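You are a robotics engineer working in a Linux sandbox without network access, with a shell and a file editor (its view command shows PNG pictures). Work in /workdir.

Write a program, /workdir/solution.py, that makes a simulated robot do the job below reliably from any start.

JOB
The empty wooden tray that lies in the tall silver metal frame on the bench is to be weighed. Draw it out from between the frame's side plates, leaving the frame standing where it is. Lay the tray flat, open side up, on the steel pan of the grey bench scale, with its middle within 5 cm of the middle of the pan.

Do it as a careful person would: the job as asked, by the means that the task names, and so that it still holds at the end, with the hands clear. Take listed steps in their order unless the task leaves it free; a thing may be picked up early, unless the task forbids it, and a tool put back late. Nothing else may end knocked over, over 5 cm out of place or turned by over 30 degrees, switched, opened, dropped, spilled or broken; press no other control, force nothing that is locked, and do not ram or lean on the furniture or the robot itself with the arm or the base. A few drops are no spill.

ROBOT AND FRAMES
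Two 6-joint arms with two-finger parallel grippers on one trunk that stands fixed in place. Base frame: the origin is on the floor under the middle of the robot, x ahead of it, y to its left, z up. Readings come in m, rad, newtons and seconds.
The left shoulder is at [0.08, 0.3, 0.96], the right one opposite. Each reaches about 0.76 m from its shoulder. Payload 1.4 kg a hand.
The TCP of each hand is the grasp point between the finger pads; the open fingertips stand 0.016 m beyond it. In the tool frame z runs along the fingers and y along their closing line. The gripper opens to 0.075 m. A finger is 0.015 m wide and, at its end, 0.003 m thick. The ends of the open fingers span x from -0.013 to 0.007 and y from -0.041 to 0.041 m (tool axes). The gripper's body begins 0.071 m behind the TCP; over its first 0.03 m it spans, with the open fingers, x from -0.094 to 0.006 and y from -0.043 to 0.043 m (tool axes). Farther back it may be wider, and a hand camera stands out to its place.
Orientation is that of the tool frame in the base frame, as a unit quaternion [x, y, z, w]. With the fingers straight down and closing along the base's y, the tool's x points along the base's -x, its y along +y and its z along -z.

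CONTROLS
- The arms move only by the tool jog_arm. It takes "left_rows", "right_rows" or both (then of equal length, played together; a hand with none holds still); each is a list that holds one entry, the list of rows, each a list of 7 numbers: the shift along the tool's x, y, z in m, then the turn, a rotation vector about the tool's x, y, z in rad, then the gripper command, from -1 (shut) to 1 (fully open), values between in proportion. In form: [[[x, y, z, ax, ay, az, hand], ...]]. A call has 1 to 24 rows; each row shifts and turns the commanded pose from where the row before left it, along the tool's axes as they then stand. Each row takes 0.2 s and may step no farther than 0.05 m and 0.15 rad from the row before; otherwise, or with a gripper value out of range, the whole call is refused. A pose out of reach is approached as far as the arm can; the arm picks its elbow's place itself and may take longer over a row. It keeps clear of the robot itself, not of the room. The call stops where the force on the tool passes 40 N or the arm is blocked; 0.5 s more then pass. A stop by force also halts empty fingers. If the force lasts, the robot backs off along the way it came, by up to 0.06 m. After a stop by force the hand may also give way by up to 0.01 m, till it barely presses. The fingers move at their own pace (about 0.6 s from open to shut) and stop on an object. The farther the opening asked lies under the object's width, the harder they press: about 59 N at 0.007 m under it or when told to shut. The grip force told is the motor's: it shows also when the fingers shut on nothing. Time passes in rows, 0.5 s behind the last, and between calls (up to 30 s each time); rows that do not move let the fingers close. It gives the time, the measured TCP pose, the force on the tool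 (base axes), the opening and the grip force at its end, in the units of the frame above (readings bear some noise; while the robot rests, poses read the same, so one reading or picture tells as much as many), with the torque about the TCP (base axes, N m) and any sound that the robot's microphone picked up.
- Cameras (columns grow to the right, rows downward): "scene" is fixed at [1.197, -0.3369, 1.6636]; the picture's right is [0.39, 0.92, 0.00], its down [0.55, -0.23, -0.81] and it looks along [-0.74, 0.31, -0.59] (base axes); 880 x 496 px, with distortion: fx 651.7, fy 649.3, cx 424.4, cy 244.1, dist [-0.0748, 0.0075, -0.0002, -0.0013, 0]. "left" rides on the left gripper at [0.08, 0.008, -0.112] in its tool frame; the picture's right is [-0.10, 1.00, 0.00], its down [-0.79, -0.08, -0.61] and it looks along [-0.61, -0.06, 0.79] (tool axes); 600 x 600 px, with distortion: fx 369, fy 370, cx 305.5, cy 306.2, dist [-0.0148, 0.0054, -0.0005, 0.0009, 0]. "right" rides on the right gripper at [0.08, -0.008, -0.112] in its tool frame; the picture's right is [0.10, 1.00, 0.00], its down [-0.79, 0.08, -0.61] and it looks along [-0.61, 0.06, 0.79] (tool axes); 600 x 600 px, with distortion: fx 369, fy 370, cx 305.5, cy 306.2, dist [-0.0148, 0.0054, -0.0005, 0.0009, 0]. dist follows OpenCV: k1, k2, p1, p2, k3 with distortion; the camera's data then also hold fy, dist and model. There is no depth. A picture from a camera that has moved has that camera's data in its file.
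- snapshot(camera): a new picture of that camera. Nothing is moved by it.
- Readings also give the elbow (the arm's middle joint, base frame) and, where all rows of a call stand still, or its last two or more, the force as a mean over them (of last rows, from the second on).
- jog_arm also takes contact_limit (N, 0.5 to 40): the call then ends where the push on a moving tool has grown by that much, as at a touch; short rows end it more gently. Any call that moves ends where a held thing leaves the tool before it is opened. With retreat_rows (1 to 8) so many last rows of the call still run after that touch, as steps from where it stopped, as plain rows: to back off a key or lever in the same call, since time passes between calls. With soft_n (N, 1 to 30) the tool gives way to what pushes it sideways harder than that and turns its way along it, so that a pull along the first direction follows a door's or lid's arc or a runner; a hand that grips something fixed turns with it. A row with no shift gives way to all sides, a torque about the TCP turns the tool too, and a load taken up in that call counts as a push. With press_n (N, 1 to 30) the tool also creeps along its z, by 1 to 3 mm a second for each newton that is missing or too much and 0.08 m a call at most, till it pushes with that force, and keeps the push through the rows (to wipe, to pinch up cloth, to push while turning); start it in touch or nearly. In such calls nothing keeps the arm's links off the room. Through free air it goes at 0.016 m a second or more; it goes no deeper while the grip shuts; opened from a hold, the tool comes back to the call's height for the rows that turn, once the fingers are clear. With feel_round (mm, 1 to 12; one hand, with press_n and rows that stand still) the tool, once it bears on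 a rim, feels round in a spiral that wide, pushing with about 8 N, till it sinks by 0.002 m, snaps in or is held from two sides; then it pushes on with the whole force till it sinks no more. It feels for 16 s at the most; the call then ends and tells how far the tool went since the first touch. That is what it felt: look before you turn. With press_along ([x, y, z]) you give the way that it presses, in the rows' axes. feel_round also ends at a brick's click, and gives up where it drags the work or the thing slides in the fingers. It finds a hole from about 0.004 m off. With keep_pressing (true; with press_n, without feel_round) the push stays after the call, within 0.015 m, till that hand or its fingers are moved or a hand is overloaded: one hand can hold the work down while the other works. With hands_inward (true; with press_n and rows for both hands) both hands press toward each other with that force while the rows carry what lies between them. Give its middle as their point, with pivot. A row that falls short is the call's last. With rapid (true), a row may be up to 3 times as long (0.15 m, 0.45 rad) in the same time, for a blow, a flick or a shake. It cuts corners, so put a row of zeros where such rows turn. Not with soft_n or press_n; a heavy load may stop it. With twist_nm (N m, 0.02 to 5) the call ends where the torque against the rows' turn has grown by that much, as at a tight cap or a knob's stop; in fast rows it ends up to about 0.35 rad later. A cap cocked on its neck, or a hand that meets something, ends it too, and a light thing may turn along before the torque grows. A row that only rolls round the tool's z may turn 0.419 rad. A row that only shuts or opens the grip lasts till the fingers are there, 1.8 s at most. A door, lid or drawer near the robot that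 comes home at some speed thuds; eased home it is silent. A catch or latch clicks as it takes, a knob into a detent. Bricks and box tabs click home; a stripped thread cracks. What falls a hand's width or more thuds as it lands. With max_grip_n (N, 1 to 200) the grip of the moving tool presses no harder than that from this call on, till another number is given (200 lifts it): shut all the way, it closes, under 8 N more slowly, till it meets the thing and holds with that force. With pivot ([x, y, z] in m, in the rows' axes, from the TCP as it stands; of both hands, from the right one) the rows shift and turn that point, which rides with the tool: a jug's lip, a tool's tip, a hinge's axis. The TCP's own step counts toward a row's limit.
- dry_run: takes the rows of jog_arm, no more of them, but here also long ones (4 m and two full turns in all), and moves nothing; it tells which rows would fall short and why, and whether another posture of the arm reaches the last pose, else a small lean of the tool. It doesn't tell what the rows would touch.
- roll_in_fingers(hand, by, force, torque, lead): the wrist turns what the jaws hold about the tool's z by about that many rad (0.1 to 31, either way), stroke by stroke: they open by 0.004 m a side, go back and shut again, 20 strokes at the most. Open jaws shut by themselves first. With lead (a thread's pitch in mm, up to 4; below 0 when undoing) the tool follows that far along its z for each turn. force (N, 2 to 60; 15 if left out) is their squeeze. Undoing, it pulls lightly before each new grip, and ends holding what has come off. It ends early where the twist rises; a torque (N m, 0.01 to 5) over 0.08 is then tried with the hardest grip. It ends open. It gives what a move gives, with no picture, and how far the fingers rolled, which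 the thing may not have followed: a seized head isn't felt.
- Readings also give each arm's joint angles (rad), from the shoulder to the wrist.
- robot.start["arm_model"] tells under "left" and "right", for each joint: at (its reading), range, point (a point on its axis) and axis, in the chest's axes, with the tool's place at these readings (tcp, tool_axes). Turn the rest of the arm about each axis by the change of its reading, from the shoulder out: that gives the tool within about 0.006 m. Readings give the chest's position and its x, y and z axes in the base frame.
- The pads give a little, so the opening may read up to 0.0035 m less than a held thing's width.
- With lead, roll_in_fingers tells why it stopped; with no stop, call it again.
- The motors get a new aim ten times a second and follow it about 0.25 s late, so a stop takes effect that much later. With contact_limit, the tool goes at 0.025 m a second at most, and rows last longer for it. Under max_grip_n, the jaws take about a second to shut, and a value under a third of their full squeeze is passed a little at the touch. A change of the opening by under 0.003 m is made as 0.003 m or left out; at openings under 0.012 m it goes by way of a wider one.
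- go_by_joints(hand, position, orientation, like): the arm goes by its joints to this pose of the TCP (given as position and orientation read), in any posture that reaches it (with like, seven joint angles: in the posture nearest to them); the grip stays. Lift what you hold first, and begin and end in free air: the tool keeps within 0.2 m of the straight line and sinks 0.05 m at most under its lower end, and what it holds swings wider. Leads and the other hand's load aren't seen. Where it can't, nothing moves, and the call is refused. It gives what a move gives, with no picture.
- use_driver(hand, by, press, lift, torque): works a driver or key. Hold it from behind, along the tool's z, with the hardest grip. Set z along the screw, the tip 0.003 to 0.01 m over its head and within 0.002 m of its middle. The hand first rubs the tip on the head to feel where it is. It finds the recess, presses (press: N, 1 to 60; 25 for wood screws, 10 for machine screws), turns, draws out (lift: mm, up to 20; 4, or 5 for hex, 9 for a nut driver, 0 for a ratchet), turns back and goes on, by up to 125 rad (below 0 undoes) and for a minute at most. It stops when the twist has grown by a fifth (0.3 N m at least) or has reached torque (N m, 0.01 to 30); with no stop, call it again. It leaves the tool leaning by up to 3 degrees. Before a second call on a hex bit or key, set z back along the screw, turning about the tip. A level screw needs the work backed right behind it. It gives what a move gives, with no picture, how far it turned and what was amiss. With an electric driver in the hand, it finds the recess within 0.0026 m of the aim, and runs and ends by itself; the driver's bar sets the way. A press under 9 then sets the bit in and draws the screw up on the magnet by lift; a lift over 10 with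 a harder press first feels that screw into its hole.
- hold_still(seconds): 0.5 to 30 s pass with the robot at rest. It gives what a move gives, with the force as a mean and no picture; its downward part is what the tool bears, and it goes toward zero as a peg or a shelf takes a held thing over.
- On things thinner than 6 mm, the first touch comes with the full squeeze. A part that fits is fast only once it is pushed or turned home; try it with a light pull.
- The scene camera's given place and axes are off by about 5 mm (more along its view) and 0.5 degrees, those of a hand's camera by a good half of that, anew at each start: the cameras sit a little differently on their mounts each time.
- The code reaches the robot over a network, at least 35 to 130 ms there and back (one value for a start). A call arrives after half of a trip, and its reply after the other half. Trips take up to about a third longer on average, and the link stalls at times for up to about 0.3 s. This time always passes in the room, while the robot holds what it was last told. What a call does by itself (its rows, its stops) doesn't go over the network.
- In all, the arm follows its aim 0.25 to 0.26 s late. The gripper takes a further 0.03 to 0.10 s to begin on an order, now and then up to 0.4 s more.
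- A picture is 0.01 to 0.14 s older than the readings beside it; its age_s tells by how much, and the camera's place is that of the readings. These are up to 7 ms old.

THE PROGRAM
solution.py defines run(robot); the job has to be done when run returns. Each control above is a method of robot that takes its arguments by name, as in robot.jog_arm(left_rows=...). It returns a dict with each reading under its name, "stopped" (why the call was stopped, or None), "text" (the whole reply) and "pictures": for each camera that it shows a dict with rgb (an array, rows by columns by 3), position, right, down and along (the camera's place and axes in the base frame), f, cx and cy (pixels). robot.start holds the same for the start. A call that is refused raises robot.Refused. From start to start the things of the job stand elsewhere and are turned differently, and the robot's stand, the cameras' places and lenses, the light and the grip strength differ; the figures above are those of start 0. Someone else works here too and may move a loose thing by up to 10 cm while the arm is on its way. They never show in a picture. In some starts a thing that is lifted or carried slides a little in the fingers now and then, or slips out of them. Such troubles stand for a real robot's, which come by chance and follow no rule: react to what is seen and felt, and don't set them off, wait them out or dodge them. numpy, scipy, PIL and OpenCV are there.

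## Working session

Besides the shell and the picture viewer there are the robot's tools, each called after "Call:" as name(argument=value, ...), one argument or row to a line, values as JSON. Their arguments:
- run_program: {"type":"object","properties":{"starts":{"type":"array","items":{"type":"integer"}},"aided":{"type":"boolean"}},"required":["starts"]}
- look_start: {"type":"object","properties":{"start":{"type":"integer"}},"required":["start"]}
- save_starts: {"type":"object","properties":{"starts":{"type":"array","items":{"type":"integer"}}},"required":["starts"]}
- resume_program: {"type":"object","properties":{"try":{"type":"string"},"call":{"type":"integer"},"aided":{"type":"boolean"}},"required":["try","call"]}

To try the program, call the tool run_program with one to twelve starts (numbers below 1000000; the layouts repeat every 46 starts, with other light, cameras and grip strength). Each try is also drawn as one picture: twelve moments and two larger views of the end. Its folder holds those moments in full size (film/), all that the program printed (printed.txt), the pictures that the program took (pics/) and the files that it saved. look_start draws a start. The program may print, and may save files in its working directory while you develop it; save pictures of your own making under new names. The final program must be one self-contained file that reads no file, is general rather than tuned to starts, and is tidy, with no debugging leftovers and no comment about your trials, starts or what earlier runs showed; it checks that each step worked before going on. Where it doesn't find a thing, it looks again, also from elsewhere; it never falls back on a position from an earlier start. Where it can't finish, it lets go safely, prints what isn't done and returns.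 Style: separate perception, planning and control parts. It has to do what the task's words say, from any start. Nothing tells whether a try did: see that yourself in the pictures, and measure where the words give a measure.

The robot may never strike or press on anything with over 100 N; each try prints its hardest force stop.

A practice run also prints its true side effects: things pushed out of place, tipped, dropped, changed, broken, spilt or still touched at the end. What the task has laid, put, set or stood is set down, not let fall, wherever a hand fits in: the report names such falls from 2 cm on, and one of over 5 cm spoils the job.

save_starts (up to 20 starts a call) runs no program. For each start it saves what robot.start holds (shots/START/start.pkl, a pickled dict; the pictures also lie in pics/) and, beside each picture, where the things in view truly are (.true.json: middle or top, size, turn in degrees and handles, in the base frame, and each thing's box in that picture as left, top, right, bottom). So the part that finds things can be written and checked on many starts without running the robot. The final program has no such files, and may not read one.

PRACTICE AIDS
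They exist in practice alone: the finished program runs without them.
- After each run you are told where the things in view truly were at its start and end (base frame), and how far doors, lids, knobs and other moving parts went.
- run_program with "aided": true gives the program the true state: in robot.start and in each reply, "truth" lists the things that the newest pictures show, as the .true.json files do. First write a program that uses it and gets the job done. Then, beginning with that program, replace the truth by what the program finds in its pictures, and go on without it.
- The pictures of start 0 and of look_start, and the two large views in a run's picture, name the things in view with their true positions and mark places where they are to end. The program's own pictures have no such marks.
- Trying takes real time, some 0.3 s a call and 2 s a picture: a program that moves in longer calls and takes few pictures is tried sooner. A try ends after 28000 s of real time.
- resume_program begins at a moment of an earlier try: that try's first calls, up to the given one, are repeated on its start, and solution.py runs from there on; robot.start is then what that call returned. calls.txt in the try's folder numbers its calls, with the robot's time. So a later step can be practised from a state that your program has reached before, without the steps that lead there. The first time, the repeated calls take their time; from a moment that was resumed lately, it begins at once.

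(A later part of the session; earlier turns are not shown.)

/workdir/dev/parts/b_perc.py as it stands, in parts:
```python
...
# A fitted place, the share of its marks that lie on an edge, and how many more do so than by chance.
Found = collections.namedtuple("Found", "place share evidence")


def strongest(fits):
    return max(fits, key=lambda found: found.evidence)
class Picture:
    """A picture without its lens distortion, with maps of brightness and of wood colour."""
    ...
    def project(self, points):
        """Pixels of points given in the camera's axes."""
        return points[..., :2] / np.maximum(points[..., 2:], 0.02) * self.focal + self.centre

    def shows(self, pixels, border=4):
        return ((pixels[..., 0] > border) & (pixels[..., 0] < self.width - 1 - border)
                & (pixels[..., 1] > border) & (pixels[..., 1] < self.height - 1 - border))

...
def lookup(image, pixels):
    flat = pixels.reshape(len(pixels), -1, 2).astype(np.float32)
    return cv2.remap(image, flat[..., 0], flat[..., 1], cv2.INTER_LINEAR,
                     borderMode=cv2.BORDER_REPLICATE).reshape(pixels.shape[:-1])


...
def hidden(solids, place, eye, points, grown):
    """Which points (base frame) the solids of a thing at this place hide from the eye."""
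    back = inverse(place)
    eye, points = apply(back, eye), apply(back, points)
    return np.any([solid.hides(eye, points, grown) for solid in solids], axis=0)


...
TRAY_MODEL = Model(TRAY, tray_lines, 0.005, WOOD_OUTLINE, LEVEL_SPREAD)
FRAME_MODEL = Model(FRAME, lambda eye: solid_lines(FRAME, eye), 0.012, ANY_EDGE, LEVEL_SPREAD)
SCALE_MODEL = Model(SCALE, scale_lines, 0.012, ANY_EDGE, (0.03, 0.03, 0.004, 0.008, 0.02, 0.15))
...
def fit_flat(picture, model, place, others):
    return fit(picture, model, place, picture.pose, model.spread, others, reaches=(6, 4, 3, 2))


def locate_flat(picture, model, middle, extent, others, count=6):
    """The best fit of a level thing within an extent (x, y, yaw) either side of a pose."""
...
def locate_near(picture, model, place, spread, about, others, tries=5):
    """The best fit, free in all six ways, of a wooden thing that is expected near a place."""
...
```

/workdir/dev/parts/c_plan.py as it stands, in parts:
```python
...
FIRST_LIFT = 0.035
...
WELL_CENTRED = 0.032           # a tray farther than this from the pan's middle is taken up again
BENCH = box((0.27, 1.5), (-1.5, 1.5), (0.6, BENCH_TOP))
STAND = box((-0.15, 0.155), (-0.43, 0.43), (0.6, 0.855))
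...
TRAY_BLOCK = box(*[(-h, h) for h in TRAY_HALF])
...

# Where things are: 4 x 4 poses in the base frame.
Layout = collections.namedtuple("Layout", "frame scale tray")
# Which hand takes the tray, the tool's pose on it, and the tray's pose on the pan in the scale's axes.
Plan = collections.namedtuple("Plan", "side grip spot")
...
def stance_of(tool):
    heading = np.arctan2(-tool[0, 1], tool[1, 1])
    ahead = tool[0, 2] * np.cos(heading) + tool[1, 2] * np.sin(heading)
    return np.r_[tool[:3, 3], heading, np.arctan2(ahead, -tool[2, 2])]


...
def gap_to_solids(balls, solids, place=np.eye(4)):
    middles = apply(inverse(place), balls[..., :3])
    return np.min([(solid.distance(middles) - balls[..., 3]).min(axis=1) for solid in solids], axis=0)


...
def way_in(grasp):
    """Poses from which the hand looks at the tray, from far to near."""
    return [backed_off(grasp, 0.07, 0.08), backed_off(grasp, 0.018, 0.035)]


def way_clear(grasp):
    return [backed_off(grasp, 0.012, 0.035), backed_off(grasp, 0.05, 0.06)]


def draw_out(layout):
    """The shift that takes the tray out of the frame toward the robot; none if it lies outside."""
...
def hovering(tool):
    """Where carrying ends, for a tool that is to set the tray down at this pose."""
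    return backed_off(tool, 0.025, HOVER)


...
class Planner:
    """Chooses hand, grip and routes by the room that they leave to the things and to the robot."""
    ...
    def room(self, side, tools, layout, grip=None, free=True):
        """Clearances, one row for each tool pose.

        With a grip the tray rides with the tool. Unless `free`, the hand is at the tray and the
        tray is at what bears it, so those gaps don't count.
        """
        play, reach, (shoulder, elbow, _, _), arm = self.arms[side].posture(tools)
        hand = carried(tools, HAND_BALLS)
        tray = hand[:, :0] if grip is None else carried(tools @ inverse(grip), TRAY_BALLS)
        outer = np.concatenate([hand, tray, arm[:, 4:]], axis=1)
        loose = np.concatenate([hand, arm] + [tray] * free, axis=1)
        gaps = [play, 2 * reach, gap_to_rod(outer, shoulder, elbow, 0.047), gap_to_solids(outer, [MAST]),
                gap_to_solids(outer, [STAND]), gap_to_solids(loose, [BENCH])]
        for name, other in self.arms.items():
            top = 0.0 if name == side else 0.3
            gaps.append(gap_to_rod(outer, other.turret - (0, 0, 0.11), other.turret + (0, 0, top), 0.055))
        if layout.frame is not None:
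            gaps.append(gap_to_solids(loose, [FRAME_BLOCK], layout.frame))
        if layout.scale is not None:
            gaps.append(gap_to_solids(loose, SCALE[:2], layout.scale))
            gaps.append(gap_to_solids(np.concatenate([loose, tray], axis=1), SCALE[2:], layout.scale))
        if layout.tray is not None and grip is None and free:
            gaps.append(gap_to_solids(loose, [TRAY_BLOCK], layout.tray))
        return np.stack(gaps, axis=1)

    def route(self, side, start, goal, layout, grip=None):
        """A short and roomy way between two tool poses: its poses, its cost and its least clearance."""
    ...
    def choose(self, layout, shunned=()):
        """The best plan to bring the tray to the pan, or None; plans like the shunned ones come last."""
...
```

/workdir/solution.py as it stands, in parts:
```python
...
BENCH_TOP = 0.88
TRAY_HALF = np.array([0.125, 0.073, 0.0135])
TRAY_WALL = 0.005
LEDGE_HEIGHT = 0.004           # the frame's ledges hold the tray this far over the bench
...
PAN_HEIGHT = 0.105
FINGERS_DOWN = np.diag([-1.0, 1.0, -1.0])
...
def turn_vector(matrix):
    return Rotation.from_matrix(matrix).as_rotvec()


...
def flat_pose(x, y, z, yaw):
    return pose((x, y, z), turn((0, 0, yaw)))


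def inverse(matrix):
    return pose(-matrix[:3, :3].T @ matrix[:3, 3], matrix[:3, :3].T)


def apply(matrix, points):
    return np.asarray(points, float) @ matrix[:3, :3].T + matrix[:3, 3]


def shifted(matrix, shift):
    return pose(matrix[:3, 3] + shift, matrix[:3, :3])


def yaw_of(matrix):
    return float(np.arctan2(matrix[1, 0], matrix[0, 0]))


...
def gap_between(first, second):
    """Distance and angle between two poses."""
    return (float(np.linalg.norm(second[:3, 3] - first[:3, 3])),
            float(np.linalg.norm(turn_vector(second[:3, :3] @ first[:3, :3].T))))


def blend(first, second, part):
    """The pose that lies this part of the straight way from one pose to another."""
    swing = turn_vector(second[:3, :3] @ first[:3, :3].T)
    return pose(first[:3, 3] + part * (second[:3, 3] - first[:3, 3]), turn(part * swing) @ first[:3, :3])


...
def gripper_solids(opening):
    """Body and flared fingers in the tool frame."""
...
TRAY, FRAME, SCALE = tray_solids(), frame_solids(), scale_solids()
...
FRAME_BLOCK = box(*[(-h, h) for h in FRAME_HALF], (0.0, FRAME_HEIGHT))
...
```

```bash
cd /workdir/dev; cat >> parts/b_perc.py <<'EOF'


def levelled(place, height):
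    return flat_pose(place[0, 3], place[1, 3], height, yaw_of(place))


def wood_cover(picture, place, others):
    """How much of the tray's top, as far as it is in view, has the colour of wood."""
    points = apply(place, list(itertools.product(np.linspace(-0.11, 0.11, 12), np.linspace(-0.06, 0.06, 7), [0.008])))
    pixels = picture.project(apply(inverse(picture.pose), points))
    seen = picture.shows(pixels)
    for solids, where, margin in others:
        seen &= ~hidden(solids, where, picture.pose[:3, 3], points, margin)
    return float(lookup(picture.wood, pixels[seen]).mean()) if seen.sum() > 5 else 0.0


class Watch:
    """Keeps track of the frame, the scale and the tray in pictures that show the bench."""

    def __init__(self):
        self.frame = self.scale = self.tray = None
        self.other_wood = None

    @property
    def layout(self):
        """The places as last seen; a tray in the slot tells the frame's line better than its own edges."""
        frame = None if self.frame is None else levelled(self.frame, BENCH_TOP)
        scale = None if self.scale is None else levelled(self.scale, BENCH_TOP + PAN_HEIGHT)
        if frame is not None and self.tray is not None and abs(self.tray[:3, 0] @ frame[:3, 0]) > 0.95:
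            along, aside, _ = apply(inverse(self.tray), frame[:3, 3])
            if abs(along) < 0.1 and abs(aside) < 0.025:
                frame = levelled(self.tray @ pose((along, 0, 0)), BENCH_TOP)
        if frame is not None and frame[0, 0] < 0:
            frame = frame @ flat_pose(0, 0, 0, np.pi)
        return Layout(frame, scale, self.tray)

    def _standing(self, picture, model, height, last, others, widely):
        """A thing that stands level: where it last stood, near there, or else anywhere on the bench."""
        if last is not None:
            same = fit_flat(picture, model, levelled(last, height), others)
            near = locate_flat(picture, model, levelled(last, height), (0.12, 0.12, 0.35), others, 4)
            found = same if same.evidence > 0.75 * near.evidence else near
            if found.share > 0.42 and found.evidence > 35:
                return found.place
        for swing in (0.7, np.pi) if widely else ():
            found = locate_flat(picture, model, pose((0.62, 0.05, height)), (0.33, 0.65, swing), others, 8)
            if found.share > 0.42 and found.evidence > 70:
                return found.place
        return None

    def _in_the_way(self, frame=None, scale=None):
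        return ([(frame, self.frame, 0.002)] if frame and self.frame is not None else []) + (
            [(scale, self.scale, 0.002)] if scale and self.scale is not None else [])

    def find_frame(self, picture, others, widely=False):
        place = self._standing(picture, FRAME_MODEL, BENCH_TOP, self.frame, others + self._in_the_way(scale=SCALE),
                               widely)
        self.frame = self.frame if place is None else place
        return place is not None

    def find_scale(self, picture, others, widely=False):
        place = self._standing(picture, SCALE_MODEL, BENCH_TOP + PAN_HEIGHT, self.scale,
                               others + self._in_the_way(frame=[FRAME_BLOCK]), widely)
        self.scale = self.scale if place is None else place
        return place is not None

    def find_tray(self, picture, others):
        """The tray lying level in the frame or on the pan."""
        others = others + self._in_the_way(frame=FRAME, scale=SCALE)
        in_slot = BENCH_TOP + LEDGE_HEIGHT + TRAY_HALF[2]
        on_pan = BENCH_TOP + PAN_HEIGHT + TRAY_HALF[2]
        fits = [(locate_flat(picture, TRAY_MODEL, levelled(place, height), extent, others, 4), height)
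                for place, height, extent in ((self.frame, in_slot, (0.12, 0.03, 0.17)),
                                              (self.scale, on_pan, (0.12, 0.12, np.pi / 2)))]
        print("   tray fits", [(round(f.share, 2), round(f.evidence), round(wood_cover(picture, f.place, others), 2)) for f, _ in fits])  # DEBUG
        fits = [(found, height) for found, height in fits
                if found.share > 0.4 and found.evidence > 30 and wood_cover(picture, found.place, others) > 0.4]
        if not fits:
            return False
        found, height = max(fits, key=lambda pair: pair[0].share)
        self.tray = levelled(found.place, height)
        return True

    def survey(self, picture, others):
        """Look for all three things; tells whether all were found."""
        standing = [self.find_frame(picture, others, widely=True), self.find_scale(picture, others, widely=True)]
        return all(standing) and self.find_tray(picture, others)


def sight_tray(picture, tool, opening, grip, spread, around=()):
    """The tool's pose in the tray's frame, from the hand's camera; None if the tray isn't near the expected one.

    `around` lists solids, with their poses in the tray's frame, that may hide parts of it.
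    """
    def others(place):
        return [(gripper_solids(opening), tool, 0.002)] + [(solids, place @ where, 0.002) for solids, where in around]

    found = locate_near(picture, TRAY_MODEL, tool @ inverse(grip), np.repeat(spread, 3), tool[:3, 3], others)
    print("   sight", round(found.share, 2), round(found.evidence), (lambda g: ((g[:3, 3] * 1e3).round(1), np.degrees(turn_vector(g[:3, :3] @ FINGERS_DOWN.T)).round(1)))(inverse(found.place) @ tool))  # DEBUG
    return inverse(found.place) @ tool if found.share > 0.55 and found.evidence > 50 else None
EOF
python3 - <<'EOF'
p='parts/c_plan.py'; s=open(p).read()
s=s.replace('''# Where things are: 4 x 4 poses in the base frame.
Layout = collections.namedtuple("Layout", "frame scale tray")
''','')
s=s.replace("gaps = [play, 2 * reach, ","gaps = [play, 2 * (reach - 0.005), ")
s=s.replace("gap_to_solids(outer, [STAND]), gap_to_solids(loose, [BENCH])]","gap_to_solids(outer, [STAND]), gap_to_solids(loose[:, 2:], [BENCH])]")
open(p,'w').write(s)
p='parts/b_perc.py'; s=open(p).read()
s=s.replace('''Found = collections.namedtuple("Found", "place share evidence")
''','''Found = collections.namedtuple("Found", "place share evidence")
# Where the things are: poses in the base frame, None for what has not been found.
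Layout = collections.namedtuple("Layout", "frame scale tray")
''')
open(p,'w').write(s)
EOF
cat > parts/d_ctrl.py <<'EOF'


# ======================================================================================
# Control
# ======================================================================================

BRISK, CAREFUL, SLOW = 0.03, 0.02, 0.01        # m for each row
SHUT, HALF_OPEN = -1.0, -0.1
MOST_ROWS = 24


class Setback(Exception):
    """A step did not do what it was meant to do."""


class Hand:
    """Moves one tool to poses in the room, allowing for what its readings are off by."""

    def __init__(self, robot, side):
        self.robot, self.side = robot, side
        self.reading = robot.start
        self.fingers = 1.0
        self.offset, self.twist = np.zeros(3), np.eye(3)

    @property
    def read_pose(self):
        return pose(self.reading[f"{self.side}_position"],
                    Rotation.from_quat(self.reading[f"{self.side}_orientation"]).as_matrix())

    @property
    def pose(self):
        """The best estimate of where the tool truly is."""
        read = self.read_pose
        return pose(read[:3, 3] + self.offset, self.twist @ read[:3, :3])

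    @property
    def opening(self):
        return self.reading[f"{self.side}_opening"]

    @property
    def holding(self):
        return self.fingers == SHUT and self.opening > 0.001

    def is_seen_at(self, tool):
        read = self.read_pose
        self.offset, self.twist = tool[:3, 3] - read[:3, 3], tool[:3, :3] @ read[:3, :3].T

    def _play(self, changes):
        rows = [[*map(float, np.r_[change[:3, 3], turn_vector(change[:3, :3])]), self.fingers] for change in changes]
        for first in range(0, len(rows), MOST_ROWS):
            self.reading = self.robot.jog_arm(**{f"{self.side}_rows": [rows[first:first + MOST_ROWS]]})
            if self.reading["stopped"]:
                raise Setback(f"the {self.side} arm stopped: {self.reading['stopped']}")

    def step_to(self, goal, pace):
        """One straight move by what lies between the present pose and the goal."""
        here, goal = self.read_pose, pose(goal[:3, 3] - self.offset, self.twist.T @ goal[:3, :3])
        distance, angle = gap_between(here, goal)
        count = int(max(distance / pace, angle / (4 * pace))) + 1
        poses = [blend(here, goal, k / count) for k in range(count + 1)]
        self._play([inverse(one) @ other for one, other in zip(poses, poses[1:])])

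    def move_to(self, goal, pace):
        """A straight move, and a second one for what the soft joints left undone."""
        self.step_to(goal, pace)
        distance, angle = gap_between(self.pose, goal)
        if distance > 0.003 or angle > 0.02:
            self.step_to(goal, pace)

    def set_fingers(self, command):
        self.fingers = command
        self._play([np.eye(4)] * 4)

    def lower_until_borne(self, depth):
        """Go down in short steps till the hand no longer follows, then ease off again."""
        step, heights = 0.007, [self.pose[2, 3]]
        while heights[0] - heights[-1] < depth:
            self.step_to(shifted(self.pose, (0, 0, -step)), step / 2)
            heights.append(self.pose[2, 3])
            if len(heights) > 3 and heights[-4] - heights[-1] < step:
                print("   borne", ((heights[0] - np.array(heights)) * 1e3).round(1), self.reading[f"{self.side}_force"])  # DEBUG
                self.step_to(shifted(self.pose, (0, 0, 1.5 * step)), step)
                return
        raise Setback("nothing took the tray's weight")
EOF
cat > parts/e_job.py <<'EOF'


# ======================================================================================
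# The job
# ======================================================================================

ATTEMPTS = 6
FAR_SPREAD, NEAR_SPREAD, HELD_SPREAD = (0.012, 0.05), (0.004, 0.02), (0.004, 0.06)


class Job:
    """Look, take the tray, draw it out, carry it, lay it down, and look again till it lies right."""

    def __init__(self, robot):
        self.robot = robot
        self.watch, self.planner = Watch(), Planner(robot.start)
        self.hands = {side: Hand(robot, side) for side in self.planner.arms}
        self.shunned = []

    # ---- looking ----

    def picture(self, camera):
        return Picture(self.robot.snapshot(camera=camera)["pictures"][camera])

    def in_view(self, tray=None):
        """The robot's own parts, and a held tray, as things that hide others."""
        parts = [] if tray is None else [([TRAY_BLOCK], tray, 0.008)]
        for side, hand in self.hands.items():
            parts += [(gripper_solids(hand.opening), hand.pose, 0.008),
                      (self.planner.arms[side].solids(hand.read_pose), np.eye(4), 0.0)]
        return parts

    def sight(self, hand, grip, spread, around=()):
        seen = sight_tray(self.picture(hand.side), hand.read_pose, hand.opening, grip, spread, around)
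        if seen is None:
            raise Setback("the hand's camera does not show the tray where it was expected")
        return seen

    def survey(self):
        if not self.watch.survey(self.picture("scene"), self.in_view()):
            raise Setback("the frame, the scale or the tray is not to be found")
        return self.watch.layout

    # ---- moving about ----

    def travel(self, hand, goal, grip=None):
        """Follow a planned route; where the arm is held up, plan anew from there."""
        for _ in range(3):
            way, _, least = self.planner.route(hand.side, hand.pose, goal, self.watch.layout, grip)
            print("   route", round(least, 3), [stance_of(w).round(3) for w in way])  # DEBUG
            for waypoint in way:
                hand.step_to(waypoint, BRISK if grip is None else CAREFUL)
                if grip is not None and not hand.holding:
                    raise Setback("the tray slipped out of the fingers")
                if gap_between(hand.pose, waypoint)[0] > 0.025:
                    break
            else:
                return
        raise Setback(f"the {hand.side} arm is held up on its way")

    def rest(self, hand):
        self.travel(hand, self.planner.arms[hand.side].rest)

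    def let_go(self, hand):
        hand.set_fingers(HALF_OPEN)
        for waypoint in way_clear(hand.pose):
            hand.step_to(waypoint, SLOW)

    # ---- the steps ----

    def take(self, hand, plan, layout):
        """Bring the fingers over the wall by sight and pinch it; gives the tool's pose on the tray."""
        grasp = layout.tray @ plan.grip
        far, near = way_in(grasp)
        self.travel(hand, far)
        now = self.survey()
        if max(gap_between(old, new)[0] for old, new in zip(layout, now)) > 0.025:
            raise Setback("things have been moved")
        around = [(FRAME, inverse(layout.tray) @ layout.frame)]

        def look(spread):
            hand.is_seen_at(layout.tray @ self.sight(hand, inverse(layout.tray) @ hand.pose, spread, around))

        look(FAR_SPREAD)
        hand.move_to(near, CAREFUL)
        look(NEAR_SPREAD)
        for _ in range(3):
            hand.move_to(grasp, SLOW)
            look(NEAR_SPREAD)
            miss = inverse(plan.grip) @ inverse(layout.tray) @ hand.pose
            if np.linalg.norm(miss[:3, 3]) < 0.0045 and gap_between(miss, np.eye(4))[1] < 0.03:
                break
        hand.set_fingers(SHUT)
        if not hand.holding or hand.opening > TRAY_WALL + 0.002:
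            raise Setback("the fingers did not close on the tray's wall alone")
        return self.sight(hand, inverse(layout.tray) @ hand.pose, NEAR_SPREAD, around)

    def draw(self, hand, grip, layout):
        """Pull the tray straight out of the slot, making sure that the frame stays."""
        start, shift = hand.pose, draw_out(layout)
        length = np.linalg.norm(shift)
        if length == 0:
            return
        frame = self.watch.frame
        stops = np.linspace(min(0.03, length), length, int(length / 0.06) + 2)
        for k, drawn in enumerate(stops):
            hand.step_to(shifted(start, shift * drawn / length + (0, 0, 0.003)), SLOW)
            if not hand.holding:
                raise Setback("the tray slipped out of the fingers")
            if k % 2 == 0 or drawn == length:
                self.watch.find_frame(self.picture("scene"), self.in_view(hand.pose @ inverse(grip)))
                print("   frame moved", ((self.watch.frame - frame)[:2, 3] * 1e3).round(1))  # DEBUG
                if np.linalg.norm((self.watch.frame - frame)[:2, 3]) > 0.015:
                    raise Setback("the frame came along with the tray")
        hand.move_to(shifted(start, shift + (0, 0, 0.003)), SLOW)

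    def carry(self, hand, grip, plan):
        hand.step_to(shifted(hand.pose, (0, 0, FIRST_LIFT)), SLOW)
        grip = self.sight(hand, grip, HELD_SPREAD)
        self.watch.find_scale(self.picture("scene"), self.in_view(hand.pose @ inverse(grip)))
        self.travel(hand, hovering(self.watch.layout.scale @ plan.spot @ grip), grip)
        return self.sight(hand, grip, HELD_SPREAD)

    def lay_down(self, hand, grip, plan):
        self.watch.find_scale(self.picture("scene"), self.in_view(hand.pose @ inverse(grip)))
        tray = self.watch.layout.scale @ plan.spot
        hand.step_to(hovering(tray @ grip), SLOW)
        hand.step_to(shifted(tray @ grip, (0, 0, 0.018)), SLOW)
        hand.lower_until_borne(0.05)
        self.watch.tray = tray
        self.let_go(hand)

    def transfer(self, layout):
        plan = self.planner.choose(layout, self.shunned)
        if plan is None:
            raise Setback("neither hand can take the tray and bring it to the pan")
        print("   plan", plan.side, stance_of(plan.grip).round(3), plan.spot[:2, 3].round(3), round(yaw_of(plan.spot), 2))  # DEBUG
        hand = self.hands[plan.side]
        try:
            grip = self.take(hand, plan, layout)
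            self.draw(hand, grip, layout)
            grip = self.carry(hand, grip, plan)
            self.lay_down(hand, grip, plan)
        except Setback:
            self.shunned.append(plan)
            self.let_go(hand)
            raise
        finally:
            self.rest(hand)

    def do(self):
        """Gives None when the tray lies on the pan, else what is amiss."""
        self.watch.survey(Picture(self.robot.start["pictures"]["scene"]), self.in_view())
        for hand in self.hands.values():
            hand.fingers = HALF_OPEN
            hand.step_to(shifted(hand.pose, (-0.01, 0, max(0.0, 0.98 - hand.pose[2, 3]))), BRISK)
            self.rest(hand)
        for _ in range(ATTEMPTS):
            try:
                layout = self.survey()
                x, y, z = apply(inverse(layout.scale), layout.tray[:3, 3])
                print("   tray from pan", round(x, 3), round(y, 3), round(z, 3))  # DEBUG
                if np.hypot(x, y) < WELL_CENTRED and z > 0:
                    return None
                self.transfer(layout)
            except Setback as setback:
                print(f"Setback: {setback}.")
        return "the tray does not lie on the middle of the pan"


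def run(robot):
    amiss = Job(robot).do()
    print("Done: the tray lies on the pan." if amiss is None else f"Not done: {amiss}.")
EOF
cat > dbg.py <<'EOF'


import time as _time
np.set_printoptions(precision=4, suppress=True, linewidth=200)
class _Spy:
    def __init__(s, r): s.r = r; s.start = r.start; s.Refused = r.Refused; s.n = 0
    def jog_arm(s, **k):
        r = s.r.jog_arm(**k); s.n += 1; h = 'left' if 'left_rows' in k else 'right'
        t = pose(r[h + '_position'], Rotation.from_quat(r[h + '_orientation']).as_matrix())
        print(f"#{s.n} t={r['time']} {h[0]} rows {len(k[h + '_rows'][0])}", stance_of(t).round(3), 'F', r[h + '_force'], 'open', r[h + '_opening'], r[h + '_gripper_force'], r['stopped'] or '', [l for l in r['text'].split('\n') if 'sound' in l or 'heard' in l] or '')
        return r
    def snapshot(s, **k):
        r = s.r.snapshot(**k); s.n += 1
        print(f"#{s.n} snap", k['camera'], [(t['name'].split()[-1], t.get('centre', t.get('top')), t['yaw'], t.get('tilt')) for t in r.get('truth', []) if t['name'] in ('empty wooden tray', 'metal frame', 'bench scale pan')])
        return r
    def __getattr__(s, n): return getattr(s.r, n)
_run = run
def run(robot): _run(_Spy(robot))
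EOF
cat > mk.sh <<'EOF'
#!/bin/bash
cd /workdir/dev
if [ "$1" = final ]; then cat parts/*.py | grep -v '# DEBUG$' > ../solution.py; else cat parts/*.py dbg.py > ../solution.py; fi
python3 -m py_compile ../solution.py && wc -l ../solution.py
EOF
chmod +x mk.sh; ./mk.sh; python3 t5.py 1 10 18 23 24 26 30
```

```text
1147 ../solution.py
1 [ 0.63  -0.241] right [-0.0995 -0.0705] [-0. 52.] hd 10 [-17.  -5.] | pull upper:24 frame:18 | set  | route 0.68 17 upper:23 frame:14 2.5s
10 [ 0.46 -0.08] right [-0.0995 -0.0705] [-0. 52.] hd 20 [-8.  0.] | pull stand:29 frame:18 | set post:27 | route 0.61 19 frame:14 3.7s
18 [ 0.546 -0.03 ] left [-0.1016  0.0705] [-0. 49.] hd 0 [-8.  0.] | pull frame:15 | set  | route 0.66 20 frame:14 3.8s
23 [ 0.68  -0.276] right [-0.0971 -0.0705] [-0. 55.] hd 10 [-17.  -5.] | pull frame:17 | set reach:15 | route 0.60 20 reach:17 frame:14 2.7s
24 [ 0.665 -0.18 ] right [-0.0995 -0.0705] [-0. 52.] hd 10 [-70. -42.] | pull frame:18 | set  | route 0.51 19 frame:14 2.5s
26 [ 0.463 -0.08 ] right [-0.0971 -0.0705] [-0. 55.] hd 20 [-8.  0.] | pull stand:29 frame:17 | set post:27 | route 0.59 21 frame:15 3.7s
30 [ 0.467 -0.23 ] left [-0.0995  0.0705] [-0. 52.] hd 0 [-8.  0.] | pull play:29 stand:29 tR:11 frame:18 | set  | route 0.96 10 play:29 mast:23 tR:10 frame:14 3.5s
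```

Call:
run_program(
  starts=[18,0,1],
  aided=true,
)

```text
start 18: the program ran to its end; ended at 91 s after 60 calls; force stops 0; side effects: none; picture: runs/009_start18/film.png
truly, at the start (base frame, m): empty wooden tray middle [0.546, -0.03, 0.897], turned -90.0 degrees; bench scale pan top [0.606, 0.3, 0.985], turned -90.0 degrees; bench scale tare button middle [0.412, 0.24, 0.944], slid to -0.0 (shut 0.0, open 0.002); bench scale middle [0.586, 0.3, 1.06], turned -90.0 degrees; brass cartridge middle [0.608, -0.51, 0.893], turned 3.0 degrees; metal frame middle [0.546, -0.03, 1.045], turned -90.0 degrees; brass cartridge middle [0.63, -0.51, 0.893], turned 3.0 degrees; brass cartridge middle [0.608, -0.31, 0.893], turned 3.0 degrees; right bench drawer middle [0.449, -0.2, 0.752], slid to 0.0 (shut 0.0, open 0.36); brass cartridge middle [0.651, -0.51, 0.893], turned 3.0 degrees
truly, at the end (base frame, m): empty wooden tray middle [0.598, 0.292, 0.998], turned -90.0 degrees; bench scale pan top [0.606, 0.3, 0.985], turned -90.0 degrees; bench scale tare button middle [0.412, 0.24, 0.944], slid to -0.0 (shut 0.0, open 0.002); brass cartridge middle [0.608, -0.51, 0.893], turned 3.0 degrees; bench scale middle [0.586, 0.3, 1.06], turned -90.0 degrees; brass cartridge middle [0.63, -0.51, 0.893], turned 3.0 degrees; brass cartridge middle [0.651, -0.51, 0.893], turned 3.0 degrees; brass cartridge middle [0.608, -0.31, 0.893], turned 3.0 degrees
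truly, parts that move: bench scale tare button slides from 0 (shut) to 2 (open) mm: -0 at the start, -0 to -0 on the way, -0 at the end; right bench drawer slides from 0 (shut) to 360 (open) mm: 0 at the start, 0 to 0 on the way, 0 at the end; left bench drawer slides from 0 (shut) to 360 (open) mm: 0 at the start, 0 to 0 on the way, 0 at the end
 -6.3] open 0.0036 53.8  
#40 t=68.9 l rows 9 [0.434 0.342 1.078 0.108 0.895] F [-3.8, -2.8, -2.5] open 0.0036 53.8  
#41 t=70.2 l rows 3 [0.474 0.361 1.062 0.032 0.914] F [-4.3, -1.6, -4.5] open 0.0036 54.0  
#42 snap left [('tray', [0.57, 0.288, 1.046], -89.0, 4), ('pan', [0.606, 0.3, 0.985], -90.0, None), ('frame', [0.546, -0.03, 1.045], -90.0, 0)]
   sight 0.99 130 (array([-106. ,   70.4,   11.8]), array([ -0.1, -52.1,   0.4]))
#43 snap scene [('tray', [0.57, 0.288, 1.046], -89.0, 4), ('pan', [0.606, 0.3, 0.985], -90.0, None), ('frame', [0.546, -0.03, 1.045], -90.0, 0)]
#44 t=72.8 l rows 2 [0.475 0.362 1.056 0.021 0.96 ] F [7.1, 0.9, 1.5] open 0.0036 53.4  
#45 t=74.0 l rows 3 [0.494 0.363 1.043 0.024 0.978] F [-2.3, 0.3, -1.3] open 0.0036 53.9  
#46 t=75.0 l rows 2 [0.494 0.364 1.037 0.024 0.979] F [1.5, -0.1, 0.6] open 0.0036 54.1  
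#47 t=76.1 l rows 2 [0.495 0.364 1.031 0.022 0.981] F [-0.5, 0.9, 0.6] open 0.0036 54.0  
#48 t=77.1 l rows 2 [0.495 0.363 1.023 0.022 0.979] F [-1.6, 0.7, -0.7] open 0.0036 54.5  
#49 t=78.2 l rows 2 [0.495 0.362 1.016 0.022 0.979] F [1.3, 0.7, 0.9] open 0.0036 54.1  
#50 t=79.2 l rows 2 [0.498 0.363 1.016 0.021 0.997] F [-1.3, 0.5, 1.5] open 0.0036 53.8  
#51 t=80.2 l rows 2 [0.501 0.363 1.017 0.021 1.019] F [-0.5, 0.6, 3.3] open 0.0036 54.2  
   borne [ 0.   6.1 12.  19.8 27.2 27.1 26.6] [-0.5, 0.6, 3.3]
#52 t=81.3 l rows 2 [0.5   0.364 1.017 0.022 1.013] F [-0.8, 0.0, -2.4] open 0.0036 54.4  
#53 t=82.9 l rows 4 [0.501 0.363 1.018 0.025 1.015] F [-2.4, -0.2, -1.8] open 0.0335 0.1  
#54 t=84.3 l rows 4 [0.494 0.362 1.054 0.025 1.031] F [-0.1, 0.2, -2.6] open 0.0335 0.1  
#55 t=86.0 l rows 5 [0.452 0.362 1.085 0.019 1.031] F [2.5, -0.9, 0.5] open 0.0335 0.0  
   route 0.051 [array([0.399, 0.409, 1.076, 0.224, 0.842]), array([0.348, 0.447, 1.074, 0.44 , 0.707]), array([0.297, 0.484, 1.072, 0.656, 0.572]), array([0.247, 0.522, 1.07 , 0.873, 0.436])]
#56 t=87.2 l rows 3 [0.402 0.398 1.075 0.227 0.879] F [-1.4, -1.1, -4.2] open 0.0335 0.0  
#57 t=88.4 l rows 3 [0.348 0.439 1.084 0.45  0.755] F [1.1, -1.5, -3.2] open 0.0335 0.0  
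#58 t=89.6 l rows 3 [0.3   0.474 1.083 0.665 0.612] F [-0.3, -1.5, -3.7] open 0.0335 0.1  
#59 t=90.9 l rows 3 [0.248 0.511 1.077 0.889 0.465] F [-3.4, -4.3, -5.1] open 0.0335 0.1  
#60 snap scene [('tray', [0.598, 0.292, 0.998], -90.0, 0), ('pan', [0.606, 0.3, 0.985], -90.0, None)]
   tray fits [(0.16, 28, 0.0), (0.61, 122, 0.76)]
   tray from pan -0.006 -0.01 0.013
Done: the tray lies on the pan.

start 0: the program ran to its end; ended at 96 s after 65 calls; force stops 0; side effects: none; picture: runs/009_start0/film.png
truly, at the start (base frame, m): empty wooden tray middle [0.507, 0.07, 0.897], turned -90.0 degrees; bench scale pan top [0.567, 0.4, 0.985], turned -90.0 degrees; bench scale tare button middle [0.373, 0.34, 0.944], slid to -0.0 (shut 0.0, open 0.002); bench scale middle [0.547, 0.4, 1.06], turned -90.0 degrees; metal frame middle [0.507, 0.07, 1.045], turned -90.0 degrees; brass cartridge middle [0.569, -0.41, 0.893], turned 3.0 degrees; brass cartridge middle [0.591, -0.41, 0.893], turned 3.0 degrees; brass cartridge middle [0.612, -0.41, 0.893], turned 3.0 degrees; brass cartridge middle [0.634, -0.41, 0.893], turned 3.0 degrees; brass cartridge middle [0.569, -0.21, 0.893], turned 3.0 degrees; brass cartridge middle [0.655, -0.41, 0.893], turned 3.0 degrees
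truly, at the end (base frame, m): empty wooden tray middle [0.558, 0.398, 0.998], turned -90.0 degrees; bench scale pan top [0.567, 0.4, 0.985], turned -90.0 degrees; bench scale tare button middle [0.373, 0.34, 0.944], slid to -0.0 (shut 0.0, open 0.002); bench scale middle [0.547, 0.4, 1.06], turned -90.0 degrees; brass cartridge middle [0.569, -0.41, 0.893], turned 3.0 degrees; brass cartridge middle [0.591, -0.41, 0.893], turned 3.0 degrees; brass cartridge middle [0.612, -0.41, 0.893], turned 3.0 degrees
truly, parts that move: bench scale tare button slides from 0 (shut) to 2 (open) mm: -0 at the start, -0 to -0 on the way, -0 at the end; right bench drawer slides from 0 (shut) to 360 (open) mm: 0 at the start, 0 to 0 on the way, 0 at the end

#45 t=71.4 l rows 6 [ 0.205  0.347  1.062 -0.127  0.85 ] F [4.1, -4.7, -3.9] open 0.0035 59.0  
#46 t=74.7 l rows 13 [ 0.416  0.46   1.052 -0.     0.86 ] F [-4.0, -2.3, -4.4] open 0.0035 59.0  
#47 snap left [('tray', [0.52, 0.386, 1.036], -90.0, 4), ('pan', [0.567, 0.4, 0.985], -90.0, None), ('frame', [0.507, 0.07, 1.045], -90.0, 0)]
   sight 0.99 148 (array([-104.8,   73.3,   15.1]), array([ -0. , -47.5,  -0.1]))
#48 snap scene [('tray', [0.52, 0.386, 1.036], -90.0, 4), ('frame', [0.507, 0.07, 1.045], -90.0, 0)]
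#49 t=77.2 l rows 1 [ 0.418  0.463  1.055 -0.001  0.876] F [-0.9, -0.7, -3.1] open 0.0035 59.4  
#50 t=78.6 l rows 4 [ 0.442  0.468  1.039 -0.002  0.891] F [-1.4, -0.3, -0.7] open 0.0035 58.6  
#51 t=79.7 l rows 2 [ 0.443  0.469  1.032 -0.002  0.888] F [-0.8, 0.6, 0.2] open 0.0035 59.1  
#52 t=80.7 l rows 2 [ 0.444  0.469  1.025 -0.003  0.891] F [-0.5, 1.3, 0.5] open 0.0035 58.9  
#53 t=81.8 l rows 2 [ 0.444  0.469  1.018 -0.003  0.891] F [-1.3, 1.2, 0.2] open 0.0035 58.8  
#54 t=82.8 l rows 2 [ 0.447  0.47   1.018 -0.003  0.906] F [1.5, 2.4, 4.1] open 0.0035 59.0  
#55 t=83.8 l rows 2 [ 0.449  0.471  1.017 -0.002  0.923] F [1.5, 2.0, 4.1] open 0.0035 59.2  
#56 t=84.9 l rows 2 [ 0.452  0.472  1.017 -0.006  0.943] F [-0.4, 2.0, 6.5] open 0.0035 59.1  
   borne [ 0.   7.3 13.7 20.7 21.2 22.  22.1] [-0.4, 2.0, 6.5]
#57 t=85.9 l rows 2 [ 0.451  0.472  1.017 -0.003  0.941] F [-4.0, -1.9, -1.1] open 0.0035 58.8  
#58 t=87.5 l rows 4 [ 0.452  0.472  1.018 -0.005  0.943] F [-3.8, -1.7, -1.3] open 0.0335 0.0  
#59 t=89.0 l rows 4 [ 0.441  0.47   1.043 -0.007  0.921] F [0.7, -1.9, -3.1] open 0.0335 0.1  
#60 t=91.0 l rows 6 [ 0.402  0.473  1.082 -0.006  0.947] F [3.0, 2.3, 0.9] open 0.0335 0.1  
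   route 0.052 [array([0.368, 0.494, 1.078, 0.214, 0.784]), array([0.327, 0.504, 1.076, 0.434, 0.668]), array([0.287, 0.513, 1.073, 0.653, 0.552]), array([0.246, 0.522, 1.07 , 0.873, 0.436])]
#61 t=92.2 l rows 3 [0.364 0.481 1.076 0.196 0.819] F [1.0, -1.6, -3.5] open 0.0335 0.0  
#62 t=93.4 l rows 3 [0.319 0.491 1.077 0.434 0.682] F [-0.3, -0.7, -3.8] open 0.0335 0.1  
#63 t=94.7 l rows 3 [0.281 0.499 1.077 0.653 0.561] F [-1.2, -4.1, -4.2] open 0.0335 0.2  
#64 t=95.9 l rows 3 [0.24  0.509 1.071 0.875 0.407] F [-0.4, -2.3, -3.5] open 0.0335 0.0  
#65 snap scene [('tray', [0.558, 0.398, 0.998], -90.0, 0), ('pan', [0.567, 0.4, 0.985], -90.0, None)]
   tray fits [(0.2, 23, 0.0), (0.97, 191, 0.86)]
   tray from pan -0.01 0.002 0.013
Done: the tray lies on the pan.

start 1: the program ran to its end; ended at 228 s after 154 calls; force stops 0; side effects: none; picture: runs/009_start1/film.png
truly, at the start (base frame, m): empty wooden tray middle [0.63, -0.241, 0.897], turned -90.0 degrees; bench scale pan top [0.69, 0.089, 0.985], turned -90.0 degrees; right bench drawer middle [0.499, -0.45, 0.752], slid to 0.0 (shut 0.0, open 0.36); left bench drawer middle [0.499, 0.45, 0.752], slid to 0.0 (shut 0.0, open 0.36); bench scale tare button middle [0.496, 0.029, 0.944], slid to -0.0 (shut 0.0, open 0.002); metal frame middle [0.63, -0.241, 1.045], turned -90.0 degrees; bench scale middle [0.67, 0.089, 1.06], turned -90.0 degrees
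truly, at the end (base frame, m): empty wooden tray middle [0.685, 0.085, 0.998], turned -89.0 degrees; bench scale pan top [0.69, 0.089, 0.985], turned -90.0 degrees; right bench drawer middle [0.499, -0.45, 0.752], slid to 0.0 (shut 0.0, open 0.36)
truly, parts that move: right bench drawer slides from 0 (shut) to 360 (open) mm: 0 at the start, 0 to 0 on the way, 0 at the end; left bench drawer slides from 0 (shut) to 360 (open) mm: 0 at the start, 0 to 0 on the way, 0 at the end; bench scale tare button slides from 0 (shut) to 2 (open) mm: -0 at the start, -0 to -0 on the way, -0 at the end
6 49.8  
#134 t=204.7 l rows 1 [ 0.6    0.16   1.029 -0.007  0.884] F [-7.6, 2.0, -5.7] open 0.0036 49.8  
#135 t=205.6 l rows 1 [ 0.609  0.162  1.038 -0.005  0.909] F [-11.8, 4.8, -7.3] open 0.0036 50.1  
#136 snap left [('tray', [0.652, 0.087, 1.04], -89.0, 0), ('pan', [0.69, 0.089, 0.985], -90.0, None), ('frame', [0.63, -0.241, 1.045], -90.0, 0)]
   sight 0.98 52 (array([-47.6,  71. ,   8.2]), array([ -0.2, -54.9,   0.3]))
#137 snap scene [('tray', [0.652, 0.087, 1.04], -89.0, 0), ('frame', [0.63, -0.241, 1.045], -90.0, 0)]
#138 t=207.9 l rows 1 [ 0.608  0.162  1.037 -0.003  0.904] F [-5.3, 0.5, -3.5] open 0.0036 49.6  
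#139 t=209.3 l rows 4 [0.628 0.163 1.012 0.004 0.884] F [-9.7, 2.3, -4.2] open 0.0036 50.2  
#140 t=210.4 l rows 2 [0.633 0.162 1.014 0.003 0.907] F [0.6, 0.8, 0.9] open 0.0036 49.9  
#141 t=211.4 l rows 2 [0.633 0.162 1.004 0.004 0.9  ] F [1.7, -1.1, 0.9] open 0.0036 50.1  
#142 t=212.6 l rows 3 [0.634 0.162 0.998 0.004 0.902] F [0.6, 0.3, -0.1] open 0.0036 50.5  
#143 t=213.5 l rows 2 [0.636 0.162 0.997 0.004 0.918] F [2.3, -1.6, 2.3] open 0.0036 49.7  
#144 t=214.5 l rows 2 [0.64  0.16  0.996 0.002 0.94 ] F [8.9, -2.3, 5.3] open 0.0038 50.4  
#145 t=215.5 l rows 2 [0.643 0.16  0.996 0.    0.961] F [5.2, -2.9, 5.8] open 0.0038 50.4  
   borne [ 0.  -2.3  7.9 13.9 14.8 15.4 16. ] [5.2, -2.9, 5.8]
#146 t=216.4 l rows 2 [0.642 0.16  0.997 0.001 0.956] F [-6.5, 1.5, -3.3] open 0.0036 50.1  
#147 t=218.0 l rows 4 [ 0.643  0.16   0.998 -0.002  0.957] F [-3.0, 0.2, -0.8] open 0.0336 0.1  
#148 t=219.5 l rows 4 [ 0.633  0.16   1.023 -0.001  0.943] F [-8.5, 2.9, -6.1] open 0.0336 0.0  
#149 t=221.3 l rows 6 [ 0.596  0.158  1.065 -0.004  0.974] F [9.9, -3.9, 4.8] open 0.0336 0.1  
   route 0.05 [array([0.501, 0.237, 1.074, 0.228, 0.88 ]), array([0.416, 0.332, 1.073, 0.443, 0.732]), array([0.331, 0.427, 1.071, 0.658, 0.584]), array([0.246, 0.522, 1.07 , 0.873, 0.436])]
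#150 t=222.9 l rows 5 [0.509 0.251 1.064 0.207 0.826] F [0.6, -0.3, -0.6] open 0.0336 0.2  
#151 t=224.5 l rows 5 [0.425 0.349 1.064 0.431 0.686] F [2.2, -0.4, -0.1] open 0.0336 0.0  
#152 t=226.1 l rows 5 [0.34  0.445 1.06  0.639 0.535] F [1.8, -1.5, 0.6] open 0.0336 0.1  
#153 t=227.7 l rows 5 [0.253 0.537 1.059 0.85  0.396] F [-1.7, -4.6, -5.0] open 0.0336 0.1  
#154 snap scene [('tray', [0.685, 0.085, 0.998], -89.0, 0), ('pan', [0.69, 0.089, 0.985], -90.0, None)]
   tray fits [(0.0, 0, 0.0), (0.89, 157, 0.9)]
   tray from pan -0.006 -0.005 0.013
Done: the tray lies on the pan.
```

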